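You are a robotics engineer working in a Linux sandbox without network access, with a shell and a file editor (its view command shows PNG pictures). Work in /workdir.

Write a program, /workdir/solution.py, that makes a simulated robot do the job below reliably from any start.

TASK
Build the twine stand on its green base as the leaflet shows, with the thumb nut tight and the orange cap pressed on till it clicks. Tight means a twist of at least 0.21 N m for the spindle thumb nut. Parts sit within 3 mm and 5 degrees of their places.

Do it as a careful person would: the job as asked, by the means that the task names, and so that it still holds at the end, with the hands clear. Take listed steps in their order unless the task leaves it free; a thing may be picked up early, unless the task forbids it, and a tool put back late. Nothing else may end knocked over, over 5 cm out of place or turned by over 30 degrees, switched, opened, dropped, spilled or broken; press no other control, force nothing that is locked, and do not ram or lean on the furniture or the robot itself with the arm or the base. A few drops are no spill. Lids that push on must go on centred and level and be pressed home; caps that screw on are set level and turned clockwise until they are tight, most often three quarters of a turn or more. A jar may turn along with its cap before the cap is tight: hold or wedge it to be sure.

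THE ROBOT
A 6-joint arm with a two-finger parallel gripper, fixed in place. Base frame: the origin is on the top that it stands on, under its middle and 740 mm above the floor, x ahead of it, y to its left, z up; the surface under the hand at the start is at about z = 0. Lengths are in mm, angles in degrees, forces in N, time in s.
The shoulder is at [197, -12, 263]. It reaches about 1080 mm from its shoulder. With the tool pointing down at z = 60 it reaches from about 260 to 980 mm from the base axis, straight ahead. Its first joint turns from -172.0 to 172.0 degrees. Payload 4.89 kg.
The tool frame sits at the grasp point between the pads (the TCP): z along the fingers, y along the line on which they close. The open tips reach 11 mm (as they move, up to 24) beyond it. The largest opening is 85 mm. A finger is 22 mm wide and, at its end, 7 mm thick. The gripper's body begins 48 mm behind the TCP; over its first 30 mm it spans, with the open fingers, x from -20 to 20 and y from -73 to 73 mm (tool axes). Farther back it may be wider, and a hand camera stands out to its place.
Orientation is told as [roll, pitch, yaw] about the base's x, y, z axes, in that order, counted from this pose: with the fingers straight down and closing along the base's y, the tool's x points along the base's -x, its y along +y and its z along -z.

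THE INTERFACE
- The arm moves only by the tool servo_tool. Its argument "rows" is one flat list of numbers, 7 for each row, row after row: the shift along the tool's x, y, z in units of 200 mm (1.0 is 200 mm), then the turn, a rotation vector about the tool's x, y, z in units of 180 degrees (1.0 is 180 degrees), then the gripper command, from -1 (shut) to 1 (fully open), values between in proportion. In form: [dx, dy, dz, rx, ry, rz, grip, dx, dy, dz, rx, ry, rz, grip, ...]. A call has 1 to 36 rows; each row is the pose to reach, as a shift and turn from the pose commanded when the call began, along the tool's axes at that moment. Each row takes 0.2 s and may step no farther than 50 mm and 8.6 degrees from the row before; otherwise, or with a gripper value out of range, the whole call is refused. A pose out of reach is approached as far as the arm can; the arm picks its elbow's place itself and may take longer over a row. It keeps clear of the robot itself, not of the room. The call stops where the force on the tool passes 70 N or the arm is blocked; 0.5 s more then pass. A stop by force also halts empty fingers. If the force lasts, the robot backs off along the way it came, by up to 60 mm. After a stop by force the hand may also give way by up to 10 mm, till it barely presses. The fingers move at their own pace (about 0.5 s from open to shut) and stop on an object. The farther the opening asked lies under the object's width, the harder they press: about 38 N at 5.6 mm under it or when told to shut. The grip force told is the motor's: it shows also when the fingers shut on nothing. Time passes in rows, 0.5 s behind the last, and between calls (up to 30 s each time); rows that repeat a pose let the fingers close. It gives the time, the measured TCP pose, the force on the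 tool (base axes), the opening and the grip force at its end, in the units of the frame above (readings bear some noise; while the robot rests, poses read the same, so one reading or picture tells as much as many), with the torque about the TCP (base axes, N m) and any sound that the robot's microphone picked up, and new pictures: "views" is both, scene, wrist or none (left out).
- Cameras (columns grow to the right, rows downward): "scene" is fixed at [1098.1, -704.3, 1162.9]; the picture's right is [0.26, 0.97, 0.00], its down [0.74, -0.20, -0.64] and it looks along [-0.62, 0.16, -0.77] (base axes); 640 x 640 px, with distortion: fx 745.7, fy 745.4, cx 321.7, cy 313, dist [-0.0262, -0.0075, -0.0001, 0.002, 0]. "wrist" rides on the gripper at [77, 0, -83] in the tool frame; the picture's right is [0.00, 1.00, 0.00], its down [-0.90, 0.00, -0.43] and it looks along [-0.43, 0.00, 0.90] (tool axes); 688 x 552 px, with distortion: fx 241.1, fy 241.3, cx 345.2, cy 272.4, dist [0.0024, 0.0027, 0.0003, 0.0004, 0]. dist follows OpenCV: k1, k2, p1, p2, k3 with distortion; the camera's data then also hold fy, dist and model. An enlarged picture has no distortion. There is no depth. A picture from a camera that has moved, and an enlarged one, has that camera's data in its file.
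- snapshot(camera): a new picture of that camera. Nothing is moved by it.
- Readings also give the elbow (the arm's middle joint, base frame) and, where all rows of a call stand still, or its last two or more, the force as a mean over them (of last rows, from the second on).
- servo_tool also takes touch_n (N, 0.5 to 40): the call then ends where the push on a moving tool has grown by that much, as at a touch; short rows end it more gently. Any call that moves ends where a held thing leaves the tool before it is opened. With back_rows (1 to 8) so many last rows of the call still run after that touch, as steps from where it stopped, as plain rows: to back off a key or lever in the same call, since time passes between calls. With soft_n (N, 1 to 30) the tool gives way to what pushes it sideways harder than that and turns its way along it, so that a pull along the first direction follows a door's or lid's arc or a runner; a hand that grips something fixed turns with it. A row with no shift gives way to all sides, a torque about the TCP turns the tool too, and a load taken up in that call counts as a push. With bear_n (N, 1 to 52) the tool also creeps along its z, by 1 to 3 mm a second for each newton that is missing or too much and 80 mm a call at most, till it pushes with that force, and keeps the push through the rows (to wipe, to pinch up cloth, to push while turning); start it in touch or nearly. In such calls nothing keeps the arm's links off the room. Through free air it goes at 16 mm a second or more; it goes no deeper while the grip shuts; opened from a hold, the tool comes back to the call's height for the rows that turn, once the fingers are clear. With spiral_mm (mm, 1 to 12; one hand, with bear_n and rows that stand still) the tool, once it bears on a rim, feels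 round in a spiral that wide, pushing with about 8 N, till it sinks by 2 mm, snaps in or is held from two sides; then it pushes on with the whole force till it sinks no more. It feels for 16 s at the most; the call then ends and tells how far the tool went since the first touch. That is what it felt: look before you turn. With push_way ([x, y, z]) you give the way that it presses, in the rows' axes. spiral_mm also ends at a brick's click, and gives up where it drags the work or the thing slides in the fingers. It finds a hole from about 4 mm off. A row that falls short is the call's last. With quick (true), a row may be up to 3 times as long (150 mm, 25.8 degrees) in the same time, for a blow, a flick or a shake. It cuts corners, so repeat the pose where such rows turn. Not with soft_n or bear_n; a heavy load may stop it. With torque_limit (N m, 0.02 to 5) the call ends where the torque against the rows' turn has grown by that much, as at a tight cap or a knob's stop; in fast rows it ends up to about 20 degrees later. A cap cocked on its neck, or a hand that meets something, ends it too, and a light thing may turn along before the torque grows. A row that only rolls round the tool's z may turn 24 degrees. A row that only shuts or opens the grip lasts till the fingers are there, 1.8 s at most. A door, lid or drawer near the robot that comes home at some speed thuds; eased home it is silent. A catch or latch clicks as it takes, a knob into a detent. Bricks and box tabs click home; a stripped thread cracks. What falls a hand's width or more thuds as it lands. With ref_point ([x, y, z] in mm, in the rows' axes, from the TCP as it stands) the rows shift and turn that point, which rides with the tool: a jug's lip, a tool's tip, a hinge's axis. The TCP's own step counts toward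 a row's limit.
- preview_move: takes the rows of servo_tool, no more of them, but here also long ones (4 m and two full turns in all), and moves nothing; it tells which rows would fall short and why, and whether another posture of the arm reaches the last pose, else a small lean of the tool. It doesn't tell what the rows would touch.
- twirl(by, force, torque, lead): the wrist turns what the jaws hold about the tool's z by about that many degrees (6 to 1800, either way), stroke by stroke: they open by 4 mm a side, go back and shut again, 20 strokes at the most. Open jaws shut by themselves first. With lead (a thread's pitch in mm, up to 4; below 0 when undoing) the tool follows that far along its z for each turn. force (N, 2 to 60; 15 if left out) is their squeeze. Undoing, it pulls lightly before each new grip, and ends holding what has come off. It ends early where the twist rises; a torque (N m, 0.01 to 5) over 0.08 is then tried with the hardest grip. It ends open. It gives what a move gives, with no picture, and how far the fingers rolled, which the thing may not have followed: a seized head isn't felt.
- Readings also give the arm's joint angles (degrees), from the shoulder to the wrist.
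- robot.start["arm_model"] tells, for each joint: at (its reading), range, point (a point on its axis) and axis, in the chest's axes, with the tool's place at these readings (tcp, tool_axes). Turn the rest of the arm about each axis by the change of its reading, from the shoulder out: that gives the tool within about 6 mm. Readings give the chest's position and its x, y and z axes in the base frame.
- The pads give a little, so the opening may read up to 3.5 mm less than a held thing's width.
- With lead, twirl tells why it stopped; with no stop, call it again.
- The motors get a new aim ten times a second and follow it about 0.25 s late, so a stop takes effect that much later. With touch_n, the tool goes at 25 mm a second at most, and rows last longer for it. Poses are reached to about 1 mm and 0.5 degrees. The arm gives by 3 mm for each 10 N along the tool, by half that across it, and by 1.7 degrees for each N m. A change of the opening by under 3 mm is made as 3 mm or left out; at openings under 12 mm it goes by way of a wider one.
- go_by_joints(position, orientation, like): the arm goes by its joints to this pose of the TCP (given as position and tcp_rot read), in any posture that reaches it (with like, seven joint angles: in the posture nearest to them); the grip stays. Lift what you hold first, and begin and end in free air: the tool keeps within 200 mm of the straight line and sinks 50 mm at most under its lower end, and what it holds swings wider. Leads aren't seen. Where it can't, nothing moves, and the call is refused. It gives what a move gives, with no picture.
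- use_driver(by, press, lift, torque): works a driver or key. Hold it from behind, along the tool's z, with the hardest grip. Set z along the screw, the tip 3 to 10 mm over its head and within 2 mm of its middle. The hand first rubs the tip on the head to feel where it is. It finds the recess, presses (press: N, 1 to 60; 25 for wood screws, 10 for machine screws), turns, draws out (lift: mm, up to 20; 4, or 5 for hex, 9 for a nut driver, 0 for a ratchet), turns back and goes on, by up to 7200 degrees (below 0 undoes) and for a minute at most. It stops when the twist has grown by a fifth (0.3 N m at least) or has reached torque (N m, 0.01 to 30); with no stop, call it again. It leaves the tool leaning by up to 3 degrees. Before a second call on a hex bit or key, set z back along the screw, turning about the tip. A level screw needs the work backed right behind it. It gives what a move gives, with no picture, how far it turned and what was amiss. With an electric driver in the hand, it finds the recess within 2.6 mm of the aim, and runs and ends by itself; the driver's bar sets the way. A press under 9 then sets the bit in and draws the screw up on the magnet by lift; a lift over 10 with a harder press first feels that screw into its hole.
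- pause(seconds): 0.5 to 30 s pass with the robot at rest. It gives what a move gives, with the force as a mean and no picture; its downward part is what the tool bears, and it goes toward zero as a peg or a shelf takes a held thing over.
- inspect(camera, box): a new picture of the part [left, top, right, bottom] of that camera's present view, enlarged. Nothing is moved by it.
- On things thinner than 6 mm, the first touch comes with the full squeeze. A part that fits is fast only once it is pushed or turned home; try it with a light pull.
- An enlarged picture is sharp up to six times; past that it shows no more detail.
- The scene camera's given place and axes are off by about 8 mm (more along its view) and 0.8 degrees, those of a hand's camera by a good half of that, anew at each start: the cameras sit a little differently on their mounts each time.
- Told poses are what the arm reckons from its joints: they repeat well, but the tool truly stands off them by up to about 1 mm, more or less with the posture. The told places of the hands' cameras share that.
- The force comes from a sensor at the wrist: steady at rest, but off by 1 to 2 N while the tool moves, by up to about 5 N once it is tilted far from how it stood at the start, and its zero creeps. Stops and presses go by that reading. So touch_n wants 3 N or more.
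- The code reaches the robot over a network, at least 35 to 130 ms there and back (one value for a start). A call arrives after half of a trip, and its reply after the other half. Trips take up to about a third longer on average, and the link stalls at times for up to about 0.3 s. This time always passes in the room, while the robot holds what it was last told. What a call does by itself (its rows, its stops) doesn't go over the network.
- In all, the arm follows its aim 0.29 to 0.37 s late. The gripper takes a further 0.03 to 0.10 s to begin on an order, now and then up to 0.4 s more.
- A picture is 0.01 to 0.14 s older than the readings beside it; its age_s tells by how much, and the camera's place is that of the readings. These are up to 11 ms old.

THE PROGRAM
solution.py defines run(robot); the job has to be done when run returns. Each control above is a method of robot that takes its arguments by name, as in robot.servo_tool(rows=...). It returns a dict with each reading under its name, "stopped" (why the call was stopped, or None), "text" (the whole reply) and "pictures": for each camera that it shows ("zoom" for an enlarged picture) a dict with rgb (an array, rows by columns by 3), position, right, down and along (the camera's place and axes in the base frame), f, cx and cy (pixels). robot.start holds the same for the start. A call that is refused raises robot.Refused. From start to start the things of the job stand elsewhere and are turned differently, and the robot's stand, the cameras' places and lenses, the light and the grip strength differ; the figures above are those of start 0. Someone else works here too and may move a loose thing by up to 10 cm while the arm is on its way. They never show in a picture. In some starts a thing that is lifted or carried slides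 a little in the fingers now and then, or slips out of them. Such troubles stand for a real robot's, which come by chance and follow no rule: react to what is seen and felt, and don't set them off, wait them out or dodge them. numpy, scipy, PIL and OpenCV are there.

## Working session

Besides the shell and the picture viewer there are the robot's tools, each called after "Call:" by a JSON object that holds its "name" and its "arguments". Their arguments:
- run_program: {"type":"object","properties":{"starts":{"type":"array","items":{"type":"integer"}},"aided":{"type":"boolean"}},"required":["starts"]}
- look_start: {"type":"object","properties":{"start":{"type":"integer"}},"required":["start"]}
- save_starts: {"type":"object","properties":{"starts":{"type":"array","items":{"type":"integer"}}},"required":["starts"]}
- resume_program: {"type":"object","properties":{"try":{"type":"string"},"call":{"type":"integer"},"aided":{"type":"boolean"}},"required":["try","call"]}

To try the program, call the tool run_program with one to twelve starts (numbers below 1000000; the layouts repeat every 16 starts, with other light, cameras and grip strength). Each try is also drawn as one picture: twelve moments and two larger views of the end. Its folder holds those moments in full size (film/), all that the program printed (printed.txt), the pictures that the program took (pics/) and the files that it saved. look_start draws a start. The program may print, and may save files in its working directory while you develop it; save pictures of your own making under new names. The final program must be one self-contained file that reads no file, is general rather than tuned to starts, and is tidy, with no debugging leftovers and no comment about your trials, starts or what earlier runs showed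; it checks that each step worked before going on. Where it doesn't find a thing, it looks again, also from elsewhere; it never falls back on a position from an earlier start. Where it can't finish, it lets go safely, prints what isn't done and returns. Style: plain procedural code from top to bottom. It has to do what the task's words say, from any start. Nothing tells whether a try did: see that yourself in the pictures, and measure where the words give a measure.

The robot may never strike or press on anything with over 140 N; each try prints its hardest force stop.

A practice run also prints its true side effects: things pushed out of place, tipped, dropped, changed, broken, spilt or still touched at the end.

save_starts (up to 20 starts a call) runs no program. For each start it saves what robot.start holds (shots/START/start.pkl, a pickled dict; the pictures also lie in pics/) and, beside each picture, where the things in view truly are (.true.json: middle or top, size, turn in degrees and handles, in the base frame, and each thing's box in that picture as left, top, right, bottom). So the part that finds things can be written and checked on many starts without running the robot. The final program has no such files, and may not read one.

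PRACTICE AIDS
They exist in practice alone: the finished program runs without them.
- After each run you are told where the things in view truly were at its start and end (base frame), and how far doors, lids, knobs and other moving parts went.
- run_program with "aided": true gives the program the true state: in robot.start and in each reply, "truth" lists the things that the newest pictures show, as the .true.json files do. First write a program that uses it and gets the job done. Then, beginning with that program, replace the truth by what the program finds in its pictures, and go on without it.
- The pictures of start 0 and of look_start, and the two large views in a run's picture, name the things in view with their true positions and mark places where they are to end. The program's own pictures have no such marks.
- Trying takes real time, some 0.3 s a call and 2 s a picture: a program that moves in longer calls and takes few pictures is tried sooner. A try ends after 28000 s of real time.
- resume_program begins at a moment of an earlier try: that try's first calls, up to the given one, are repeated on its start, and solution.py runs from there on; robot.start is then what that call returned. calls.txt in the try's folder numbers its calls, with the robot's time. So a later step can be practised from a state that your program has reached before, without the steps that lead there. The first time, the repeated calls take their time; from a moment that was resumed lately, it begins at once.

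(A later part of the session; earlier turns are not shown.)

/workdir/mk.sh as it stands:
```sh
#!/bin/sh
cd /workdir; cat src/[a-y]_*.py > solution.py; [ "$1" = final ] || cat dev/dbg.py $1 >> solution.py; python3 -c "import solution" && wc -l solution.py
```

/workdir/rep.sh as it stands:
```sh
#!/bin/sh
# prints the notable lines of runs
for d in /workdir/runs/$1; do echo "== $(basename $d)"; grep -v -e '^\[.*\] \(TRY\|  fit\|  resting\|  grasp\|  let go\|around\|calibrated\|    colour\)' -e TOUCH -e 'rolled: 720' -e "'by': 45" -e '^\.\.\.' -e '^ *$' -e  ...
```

Call:
{"name": "run_program", "arguments": {"starts": [211,227,223,239,221,217,213,226], "aided": true}}

```text
start 211: the program ran to its end; ended at 775 s after 382 calls; force stops 0; side effects: none; picture: runs/034_start211/film.png
truly, at the start (base frame, mm): spool carrier middle [781.0, 10.0, 11.0], turned 67.0 degrees; twine spool middle [688.0, -34.0, 37.0], turned 146.0 degrees; centring cone middle [924.0, -302.0, 12.0], turned -25.0 degrees; square guide post middle [686.0, -293.0, 61.0], turned 173.0 degrees; guide pulley middle [413.0, -430.0, 7.0], turned -86.0 degrees; drag weight middle [783.0, -338.0, 6.0], turned 127.0 degrees; spindle thumb nut middle [451.0, -174.0, 8.0], turned 16.0 degrees; post cap middle [455.0, -245.0, 9.0], turned 142.0 degrees
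truly, at the end (base frame, mm): spool carrier middle [704.0, -188.0, 24.0], turned 3.0 degrees; twine spool middle [704.0, -187.0, 61.0], turned 56.0 degrees; centring cone middle [705.0, -187.0, 98.0], turned -147.0 degrees; square guide post middle [602.0, -187.0, 69.0], turned -180.0 degrees; guide pulley middle [603.0, -187.0, 96.0], turned -26.0 degrees; drag weight middle [602.0, -187.0, 109.0], turned 158.0 degrees; spindle thumb nut middle [704.0, -188.0, 118.0], turned -80.0 degrees; post cap middle [602.0, -187.0, 124.0], turned 113.0 degrees; drilled beech block middle [636.0, -287.0, 13.0], turned 173.0 degrees; medium round battery middle [382.0, -223.0, 25.0], turned -155.0 degrees; medium round battery middle [382.0, -298.0, 25.0], turned -130.0 degrees; twine stand leaflet middle [714.0, -484.0, 133.0], turned 179.0 degrees; large round battery middle [316.0, -188.0, 31.0], turned 130.0 degrees; large round battery middle [316.0, -263.0, 31.0], turned 155.0 degrees; large round battery middle [316.0, -338.0, 31.0], turned -180.0 degrees
                                                                                                                                                                                                                                                                                                                                                                                                                                                                                                                                                                                                                                                                                                                                                                                                                                                                                                                                                                                                                                                                                                                                                                                                                                                                                                                                                                               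                                                                                                                                                                                                                                                                                                                                                                                                                                                                                                                                                                                                                                                                                                                                                                                                                                                                                                                                                                                                                                                                                                                                                                                                  
cpu 133 calls 382

start 227: the program ran to its end; ended at 796 s after 390 calls; force stops 0; side effects: none; picture: runs/034_start227/film.png
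truly, at the start (base frame, mm): spool carrier middle [782.0, 9.0, 11.0], turned 67.0 degrees; twine spool middle [689.0, -34.0, 37.0], turned 146.0 degrees; centring cone middle [925.0, -303.0, 12.0], turned -25.0 degrees; square guide post middle [686.0, -294.0, 61.0], turned 173.0 degrees; guide pulley middle [414.0, -430.0, 7.0], turned -86.0 degrees; drag weight middle [784.0, -339.0, 6.0], turned 127.0 degrees; spindle thumb nut middle [451.0, -174.0, 8.0], turned 16.0 degrees; post cap middle [456.0, -245.0, 9.0], turned 142.0 degrees; battery leaflet middle [145.0, -527.0, 133.0], turned 180.0 degrees; large round battery middle [317.0, -338.0, 31.0], turned -180.0 degrees; battery case lid middle [145.0, -343.0, 43.0], turned 180.0 degrees; medium round battery middle [383.0, -298.0, 25.0], turned -130.0 degrees; large round battery middle [317.0, -263.0, 31.0], turned 155.0 degrees; medium round battery middle [383.0, -223.0, 25.0], turned -155.0 degrees; large round battery middle [317.0, -188.0, 31.0], turned 130.0 degrees
truly, at the end (base frame, mm): spool carrier middle [705.0, -188.0, 24.0], turned 1.0 degrees; twine spool middle [705.0, -188.0, 61.0], turned 56.0 degrees; centring cone middle [705.0, -188.0, 98.0], turned 170.0 degrees; square guide post middle [603.0, -188.0, 69.0], turned -180.0 degrees; guide pulley middle [603.0, -187.0, 96.0], turned -27.0 degrees; drag weight middle [603.0, -188.0, 109.0], turned 158.0 degrees; spindle thumb nut middle [705.0, -188.0, 118.0], turned -44.0 degrees; post cap middle [603.0, -188.0, 124.0], turned 112.0 degrees; drilled beech block middle [637.0, -287.0, 13.0], turned 173.0 degrees; medium round battery middle [383.0, -223.0, 25.0], turned -155.0 degrees; medium round battery middle [383.0,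 -298.0, 25.0], turned -130.0 degrees; twine stand leaflet middle [715.0, -485.0, 133.0], turned 179.0 degrees; large round battery middle [317.0, -188.0, 31.0], turned 130.0 degrees; large round battery middle [317.0, -263.0, 31.0], turned 155.0 degrees; large round battery middle [317.0, -338.0, 31.0], turned -180.0 degrees
                                                                                                                                                                                                                                                                                                                                                                                                                                                                                                                                                                                                                                                                                                                                                                                                                                                                                                                                                                                                                                                                                                                                                                                                                                                                                                                                                                                                                                                                                                                                                                                                                                                                                                                                                                                                                                                                                                                                                                                                                                                                                                                                                        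                                                                                                                                                                                                                                                                                                                                                                                                                         
cpu 161 calls 390

start 223: the program ran to its end; ended at 818 s after 404 calls; force stops 0; side effects: none; picture: runs/034_start223/film.png
truly, at the start (base frame, mm): spool carrier middle [617.0, -14.0, 11.0], turned 34.0 degrees; twine spool middle [761.0, -263.0, 37.0], turned -66.0 degrees; centring cone middle [379.0, -105.0, 12.0], turned 176.0 degrees; square guide post middle [585.0, -322.0, 61.0], turned 179.0 degrees; guide pulley middle [673.0, -295.0, 7.0], turned -58.0 degrees; drag weight middle [495.0, -70.0, 6.0], turned -105.0 degrees; spindle thumb nut middle [339.0, -398.0, 8.0], turned -159.0 degrees; post cap middle [720.0, -100.0, 9.0], turned -15.0 degrees
truly, at the end (base frame, mm): spool carrier middle [653.0, -187.0, 25.0], turned -25.0 degrees; twine spool middle [653.0, -187.0, 61.0], turned 25.0 degrees; centring cone middle [653.0, -187.0, 99.0], turned 145.0 degrees; square guide post middle [551.0, -187.0, 69.0], turned 90.0 degrees; guide pulley middle [551.0, -187.0, 96.0], turned -104.0 degrees; drag weight middle [552.0, -187.0, 109.0], turned -150.0 degrees; spindle thumb nut middle [653.0, -187.0, 118.0], turned -179.0 degrees; post cap middle [551.0, -187.0, 124.0], turned 15.0 degrees; drilled beech block middle [534.0, -321.0, 13.0], turned 179.0 degrees; medium round battery middle [331.0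, -222.0, 25.0], turned -155.0 degrees; medium round battery middle [331.0, -297.0, 25.0], turned -130.0 degrees; twine stand leaflet middle [652.0, -472.0, 133.0], turned -180.0 degrees; large round battery middle [265.0, -187.0, 31.0], turned 130.0 degrees; large round battery middle [265.0, -262.0, 31.0], turned 155.0 degrees; large round battery middle [265.0, -337.0, 31.0], turned -180.0 degrees
                                                                                                                                                                                                                                                                                                                                                                                                                                                                                                                                                                                                                                                                                                                                                                                                                                                                                                                                                                                                                                                                                                                                                                                                                                                                                                                                                                                                                                                                                                                                                                                                                                                                                                                                                                                                                                                                                                                                                                                                                                                                            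                                                                                                                                                                                                                                                                                                                                                                                                                                                                                                     
cpu 151 calls 404

start 239: the program ran to its end; ended at 779 s after 385 calls; force stops 0; side effects: none; picture: runs/034_start239/film.png
truly, at the start (base frame, mm): spool carrier middle [617.0, -14.0, 11.0], turned 34.0 degrees; twine spool middle [761.0, -263.0, 37.0], turned -66.0 degrees; centring cone middle [379.0, -105.0, 12.0], turned 176.0 degrees; square guide post middle [585.0, -322.0, 61.0], turned 179.0 degrees; guide pulley middle [673.0, -295.0, 7.0], turned -58.0 degrees; drag weight middle [495.0, -70.0, 6.0], turned -105.0 degrees; spindle thumb nut middle [339.0, -398.0, 8.0], turned -159.0 degrees; post cap middle [720.0, -100.0, 9.0], turned -15.0 degrees
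truly, at the end (base frame, mm): spool carrier middle [654.0, -187.0, 25.0], turned -24.0 degrees; twine spool middle [654.0, -186.0, 61.0], turned 27.0 degrees; centring cone middle [654.0, -187.0, 99.0], turned 137.0 degrees; square guide post middle [551.0, -187.0, 69.0], turned 90.0 degrees; guide pulley middle [551.0, -187.0, 96.0], turned -105.0 degrees; drag weight middle [551.0, -188.0, 109.0], turned -150.0 degrees; spindle thumb nut middle [653.0, -187.0, 118.0], turned -95.0 degrees; post cap middle [551.0, -187.0, 124.0], turned 15.0 degrees; drilled beech block middle [535.0, -321.0, 13.0], turned 179.0 degrees; medium round battery middle [331.0, -222.0, 25.0], turned -155.0 degrees; medium round battery middle [331.0, -297.0, 25.0], turned -130.0 degrees; twine stand leaflet middle [652.0, -472.0, 133.0], turned -180.0 degrees; large round battery middle [265.0, -187.0, 31.0], turned 130.0 degrees; large round battery middle [265.0, -262.0, 31.0], turned 155.0 degrees; large round battery middle [265.0, -337.0, 31.0], turned -180.0 degrees
                                                                                                                                                                                                                                                                                                                                                                                                                                                                                                                                                                                                                                                                                                                                                                                                                                                                                                                                                                                                                                                                                                                                                                                                                                                                                                                                                                              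                                                                                                                                                                                                                                                                                                                                                                                                                                                                                                                                                                                                                                                                                                                                                                                                                                                                                                                                                                                                                                                                                                                                                                                                   
cpu 142 calls 385

start 221: the program ran to its end; ended at 804 s after 408 calls; force stops 0; side effects: none; picture: runs/034_start221/film.png
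truly, at the start (base frame, mm): spool carrier middle [851.0, -308.0, 11.0], turned 37.0 degrees; twine spool middle [813.0, -100.0, 37.0], turned 176.0 degrees; centring cone middle [670.0, -190.0, 26.0], turned 80.0 degrees; square guide post middle [620.0, -318.0, 61.0], turned 161.0 degrees; guide pulley middle [477.0, -183.0, 7.0], turned 125.0 degrees; drag weight middle [598.0, -59.0, 6.0], turned -125.0 degrees; spindle thumb nut middle [465.0, -414.0, 8.0], turned -146.0 degrees; post cap middle [921.0, -273.0, 9.0], turned 172.0 degrees
truly, at the end (base frame, mm): spool carrier middle [705.0, -188.0, 25.0], turned 127.0 degrees; twine spool middle [705.0, -187.0, 61.0], turned 86.0 degrees; centring cone middle [705.0, -188.0, 98.0], turned 49.0 degrees; square guide post middle [602.0, -188.0, 69.0], turned 90.0 degrees; guide pulley middle [602.0, -188.0, 96.0], turned -174.0 degrees; drag weight middle [602.0, -188.0, 109.0], turned 144.0 degrees; spindle thumb nut middle [704.0, -188.0, 118.0], turned -136.0 degrees; post cap middle [602.0, -188.0, 124.0], turned -110.0 degrees; drilled beech block middle [573.0, -301.0, 13.0], turned 161.0 degrees; medium round battery middle [382.0, -223.0, 25.0], turned -155.0 degrees; medium round battery middle [382.0, -298.0, 25.0], turned -130.0 degrees; large round battery middle [316.0, -188.0, 31.0], turned 130.0 degrees; large round battery middle [316.0, -263.0, 31.0], turned 155.0 degrees; twine stand leaflet middle [745.0, -512.0, 133.0], turned -178.0 degrees; large round battery middle [316.0, -338.0, 31.0], turned -180.0 degrees
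                                                                                                                                                                                                                                                                                                                                                                                                                                                                                                                                                                                                                                                                                                                                                                                                                                                                                                                                                                                                                                                                                                                                                                                                                                                                                                                                                                                                                                                                                                                                                                                                                                                                                                                                                                                                                                                                                                                                                                                                                                                                                                                                                                                                                                                                                                                                                                                                                                                                                                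                                                                                 
cpu 143 calls 408

start 217: the program ran to its end; ended at 778 s after 385 calls; force stops 0; side effects: none; picture: runs/034_start217/film.png
truly, at the start (base frame, mm): spool carrier middle [858.0, -293.0, 11.0], turned 31.0 degrees; twine spool middle [876.0, -101.0, 37.0], turned 120.0 degrees; centring cone middle [760.0, -255.0, 13.0], turned -161.0 degrees; square guide post middle [628.0, -299.0, 61.0], turned -179.0 degrees; guide pulley middle [762.0, -110.0, 7.0], turned -15.0 degrees; drag weight middle [401.0, -359.0, 6.0], turned 78.0 degrees; spindle thumb nut middle [578.0, -362.0, 8.0], turned 174.0 degrees; post cap middle [899.0, -195.0, 9.0], turned -62.0 degrees
truly, at the end (base frame, mm): spool carrier middle [705.0, -187.0, 24.0], turned -28.0 degrees; twine spool middle [705.0, -187.0, 61.0], turned 29.0 degrees; centring cone middle [705.0, -187.0, 98.0], turned 118.0 degrees; square guide post middle [602.0, -187.0, 69.0], turned -180.0 degrees; guide pulley middle [603.0, -187.0, 96.0], turned 45.0 degrees; drag weight middle [603.0, -187.0, 109.0], turned -178.0 degrees; spindle thumb nut middle [704.0, -187.0, 118.0], turned 118.0 degrees; post cap middle [602.0, -187.0, 124.0], turned 12.0 degrees; drilled beech block middle [578.0, -300.0, 13.0], turned -179.0 degrees; medium round battery middle [382.0, -223.0, 25.0], turned -155.0 degrees; medium round battery middle [382.0, -298.0, 25.0], turned -130.0 degrees; large round battery middle [316.0, -188.0, 31.0], turned 130.0 degrees; large round battery middle [316.0, -263.0, 31.0], turned 155.0 degrees; twine stand leaflet middle [665.0, -526.0, 133.0], turned -180.0 degrees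; large round battery middle [316.0, -338.0, 31.0], turned -180.0 degrees
                                                                                                                                                                                                                                                                                                                                                                                                                                                                                                                                                                                                                                                                                                                                                                                                                                                                                                                                                                                                                                                                                                                                                                                                                                                                                                                                                                                                                                                                                                                                                                                                                                                                                                                                                                                                                                                                                                                                                                                                                                                                                                                                                                                                                                                                                                                                                                                                                      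                                                                                                                                                           
cpu 132 calls 385

start 213: the program ran to its end; ended at 771 s after 384 calls; force stops 0; side effects: none; picture: runs/034_start213/film.png
truly, at the start (base frame, mm): spool carrier middle [865.0, -341.0, 11.0], turned -15.0 degrees; twine spool middle [882.0, -251.0, 37.0], turned -53.0 degrees; centring cone middle [465.0, -357.0, 12.0], turned 59.0 degrees; square guide post middle [712.0, -329.0, 61.0], turned 166.0 degrees; guide pulley middle [507.0, -349.0, 7.0], turned 122.0 degrees; drag weight middle [528.0, -244.0, 6.0], turned -3.0 degrees; spindle thumb nut middle [512.0, -293.0, 8.0], turned -102.0 degrees; post cap middle [934.0, -181.0, 9.0], turned 85.0 degrees; battery leaflet middle [145.0, -527.0, 133.0], turned 180.0 degrees; battery case lid middle [145.0, -343.0, 43.0], turned 180.0 degrees; large round battery middle [317.0, -338.0, 31.0], turned -180.0 degrees; large round battery middle [317.0, -263.0, 31.0], turned 155.0 degrees; medium round battery middle [383.0, -298.0, 25.0], turned -130.0 degrees; twine stand leaflet middle [591.0, -514.0, 133.0], turned 178.0 degrees
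truly, at the end (base frame, mm): spool carrier middle [704.0, -188.0, 24.0], turned -65.0 degrees; twine spool middle [704.0, -188.0, 61.0], turned -143.0 degrees; centring cone middle [705.0, -188.0, 98.0], turned 105.0 degrees; square guide post middle [603.0, -188.0, 69.0], turned 90.0 degrees; guide pulley middle [603.0, -188.0, 96.0], turned -165.0 degrees; drag weight middle [603.0, -188.0, 109.0], turned 14.0 degrees; spindle thumb nut middle [705.0, -188.0, 118.0], turned -167.0 degrees; post cap middle [603.0, -188.0, 124.0], turned 55.0 degrees; drilled beech block middle [663.0, -317.0, 13.0], turned 166.0 degrees; medium round battery middle [383.0, -223.0, 25.0], turned -155.0 degrees; medium round battery middle [383.0, -298.0, 25.0], turned -130.0 degrees; large round battery middle [317.0, -188.0, 31.0], turned 130.0 degrees; twine stand leaflet middle [591.0, -514.0, 133.0], turned 178.0 degrees; large round battery middle [317.0, -263.0, 31.0], turned 155.0 degrees; large round battery middle [317.0, -338.0, 31.0], turned -180.0 degrees
                                                                                                                                                                                                                                                                                                                                                                                                                                                                                                                                                                                                                                                                                                                                                                                                                                                                                                                                                                                                                                                                                                                                                                                                                                                                                                                                                                              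                                                                                                                                                                                                                                                                                                                                                                                                                                                                                                                                                                                                                                                                                                                                                                                                                                                                                                                                                                                                                                                                                                                                                                                                   
cpu 129 calls 384

start 226: the program ran to its end; ended at 757 s after 383 calls; force stops 0; side effects: none; picture: runs/034_start226/film.png
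truly, at the start (base frame, mm): spool carrier middle [554.0, -128.0, 11.0], turned -108.0 degrees; twine spool middle [797.0, -231.0, 37.0], turned -102.0 degrees; centring cone middle [750.0, -427.0, 12.0], turned 101.0 degrees; square guide post middle [623.0, -429.0, 61.0], turned 177.0 degrees; guide pulley middle [349.0, -170.0, 7.0], turned -7.0 degrees; drag weight middle [711.0, -331.0, 6.0], turned -21.0 degrees; spindle thumb nut middle [352.0, -359.0, 8.0], turned -119.0 degrees; post cap middle [570.0, -343.0, 9.0], turned 166.0 degrees; battery leaflet middle [45.0, -577.0, 133.0], turned 180.0 degrees; large round battery middle [217.0, -388.0, 31.0], turned -180.0 degrees; battery case lid middle [45.0, -393.0, 43.0], turned 180.0 degrees; large round battery middle [217.0, -313.0, 31.0], turned 155.0 degrees; medium round battery middle [283.0, -348.0, 25.0], turned -130.0 degrees; large round battery middle [217.0, -238.0, 31.0], turned 130.0 degrees; medium round battery middle [283.0, -273.0, 25.0], turned -155.0 degrees; battery case middle [45.0, -238.0, 17.0], turned -180.0 degrees
truly, at the end (base frame, mm): spool carrier middle [605.0, -238.0, 24.0], turned -169.0 degrees; twine spool middle [605.0, -238.0, 61.0], turned 168.0 degrees; centring cone middle [605.0, -239.0, 98.0], turned 162.0 degrees; square guide post middle [503.0, -238.0, 69.0], turned 180.0 degrees; guide pulley middle [503.0, -238.0, 96.0], turned -66.0 degrees; drag weight middle [502.0, -238.0, 109.0], turned -37.0 degrees; spindle thumb nut middle [605.0, -238.0, 118.0], turned -95.0 degrees; post cap middle [503.0, -238.0, 124.0], turned 136.0 degrees; drilled beech block middle [573.0, -426.0, 13.0], turned 177.0 degrees; medium round battery middle [283.0,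 -273.0, 25.0], turned -155.0 degrees; medium round battery middle [283.0, -348.0, 25.0], turned -130.0 degrees; large round battery middle [217.0, -238.0, 31.0], turned 130.0 degrees; large round battery middle [217.0, -313.0, 31.0], turned 155.0 degrees; twine stand leaflet middle [565.0, -577.0, 133.0], turned 180.0 degrees; large round battery middle [217.0, -388.0, 31.0], turned -180.0 degrees
                                                                                                                                                                                                                                                                                                                                                                                                                                                                                                                                                                                                                                                                                                                                                                                                                                                                                                                                                                                                                                                                                                                                                                                                                                                                                                                                                                                                                                                                                                                                                                                                                                                                                                                                                                                                                                                                                                                                                                                                                                                                              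                                                                                                                                                                                                                                                                                                                                                                                                                                                                                                   
cpu 138 calls 383
```

```bash
cd /workdir; ./rep.sh '034_*' 170 8; grep -h "  grasp" runs/034_*/printed.txt | awk '{ if ($6+0>15) print }' | cut -c1-170; grep -h leaflets runs/034_*/printed.txt | sed 's/.*leaflets//'
```

```text
== 034_start211
 call 370 {} [602.3, -187.1, 157.0] F [0.6, 0.0, 11.0] w 0.0 | heard: snap
The twine stand is built.
cpu 133 calls 382
== 034_start213
 call 86 {'bear_n': 5, 'spiral_mm': 4, [704.9, -188.3, 79.8] F [0.3, -1.0, 0.1] w 55.3 | the tool went since the first touch: [-1.0, -0.1, 0.0]; stopped in row 2: it sank
 call 372 {} [603.3, -188.9, 157.3] F [-0.1, 0.3, 10.6] w 0.0 | heard: snap
The twine stand is built.
cpu 129 calls 384
== 034_start217
 call 372 {} [603.6, -187.0, 157.3] F [-0.2, 1.0, 9.7] w 0.0 | heard: snap
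The twine stand is built.
cpu 132 calls 385
== 034_start221
 call 270 {'bear_n': 5, 'spiral_mm': 4, [602.7, -188.0, 90.3] F [0.2, 0.0, 0.5] w 12.0 | the tool went since the first touch: [0.6, 0.2, -20.1]; stopped in row 2: it sank
 call 396 {} [603.5, -188.1, 157.2] F [-1.1, 0.5, 9.2] w 0.0 | heard: snap
The twine stand is built.
cpu 143 calls 408
== 034_start223
the cone is no longer where it was
[256 599s] SLID post [ -0.23 -0. -12.02 0. 0. 0. ] -> [ -0.55 -0. -12.02 0. 1.91 0. ] | true-est [2.1 0.3 0. ] tilt 1
[259 604s] SLID post [ -0.55 -0. -12.02 0. 1.91 0. ] -> [ -0.21 -0. -12.02 0. -0.34 0. ] | true-est [ 0.7 0.1 -0.2] tilt 4
 call 392 {} [552.0, -188.2, 157.0] F [-1.3, 0.3, 10.7] w 0.0 | heard: snap
The twine stand is built.
cpu 151 calls 404
== 034_start226
 call 371 {} [503.5, -238.5, 157.1] F [-0.5, 0.1, 10.3] w 0.0 | heard: snap
The twine stand is built.
cpu 138 calls 383
== 034_start227
[184 296s] leaning nut 1:0.66 1:0.66 0:0.67 0:0.66 1:0.66 1:0.65 0:0.67 1:0.66
 call 378 {} [603.0, -187.6, 156.7] F [-0.2, -0.2, 9.0] w 0.0 | heard: snap
The twine stand is built.
cpu 161 calls 390
== 034_start239
[190 318s] SLID nut [ 0.01 0. -18.4 0. 0. 0. ] -> [ 0.01 -0. -24.27 0. 0. 0. ] | true-est [-0. 0.1 0.4] tilt 0
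 call 373 {} [551.4, -187.1, 157.2] F [-0.4, 0.4, 9.7] w 0.0 | heard: snap
The twine stand is built.
cpu 142 calls 385
[142 234s]   grasp cone 134 22 [ 763.21 -258.11   35.45  117.87   -1.      0.  ] [  0.     0.   -17.96   0.   -45.     0.  ] 53.8
 [[715.0, -390.0, 0.0, 90.0], [135.0, -435.0, 0.0, 90.0]]
 [[591.0, -420.0, 0.0, 90.0], [136.0, -455.0, 0.0, 99.0]]
 [[672.0, -425.0, 0.0, 90.0], [147.0, -425.0, 0.0, 90.0]]
 [[733.0, -409.0, 0.0, 93.0], [353.0, -644.0, 0.0, 0.0]]
 [[650.0, -377.0, 0.0, 93.0], [90.0, -437.0, 0.0, 90.0]]
 [[566.0, -480.0, 0.0, 90.0], [41.0, -480.0, 0.0, 90.0]]
 [[717.0, -386.0, 0.0, 90.0], [147.0, -431.0, 0.0, 90.0]]
 [[653.0, -379.0, 0.0, 90.0], [83.0, -429.0, 0.0, 90.0]]
```

View /workdir/runs/034_start211/film.png

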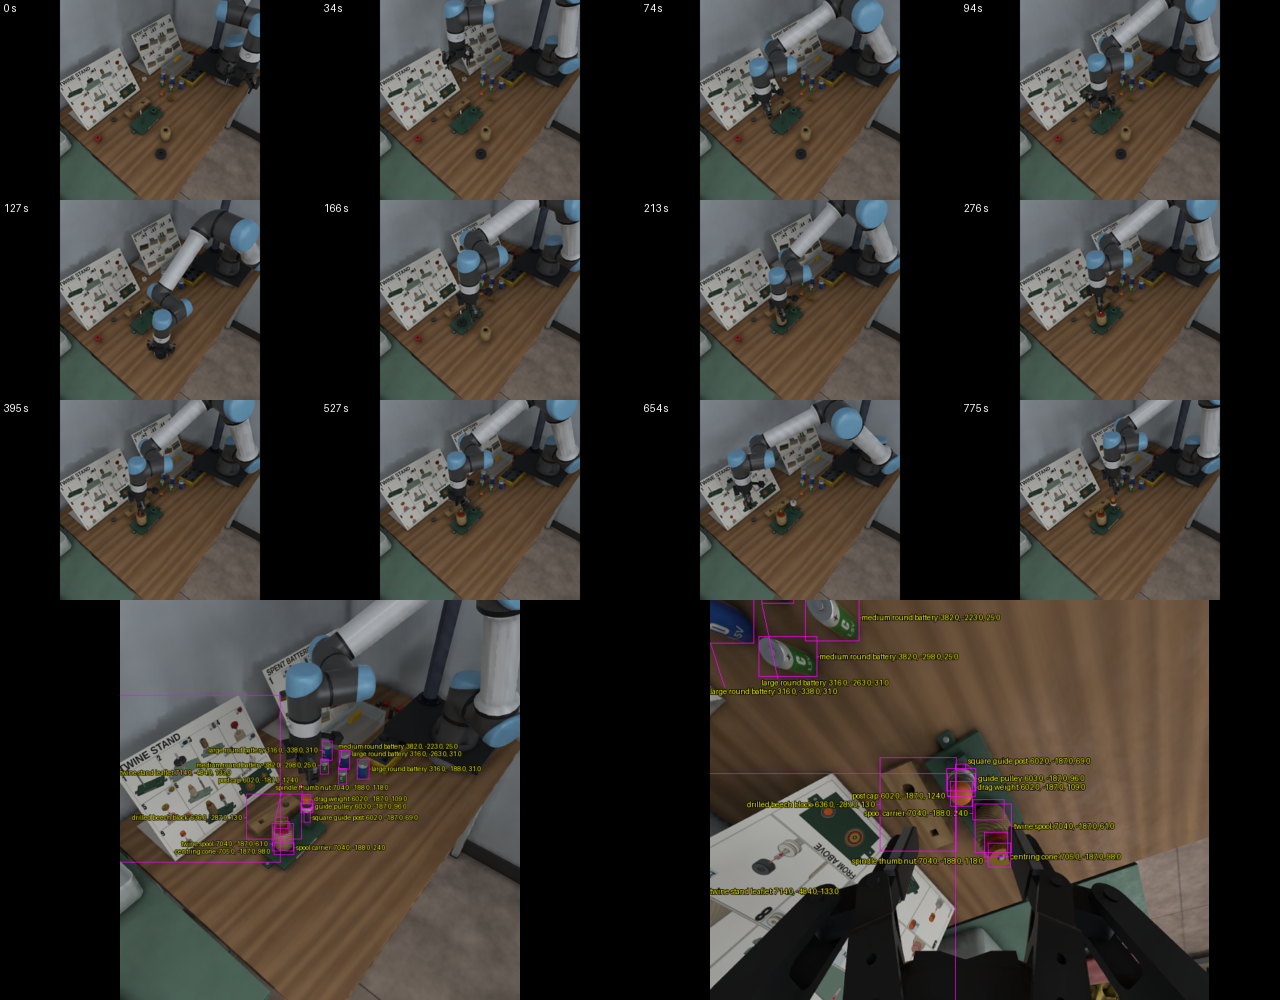

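```bash
cd /workdir && ./mk.sh final; awk 'length>120' solution.py; cp solution.py dev/final_backup.py
```

```text
1216 solution.py
```

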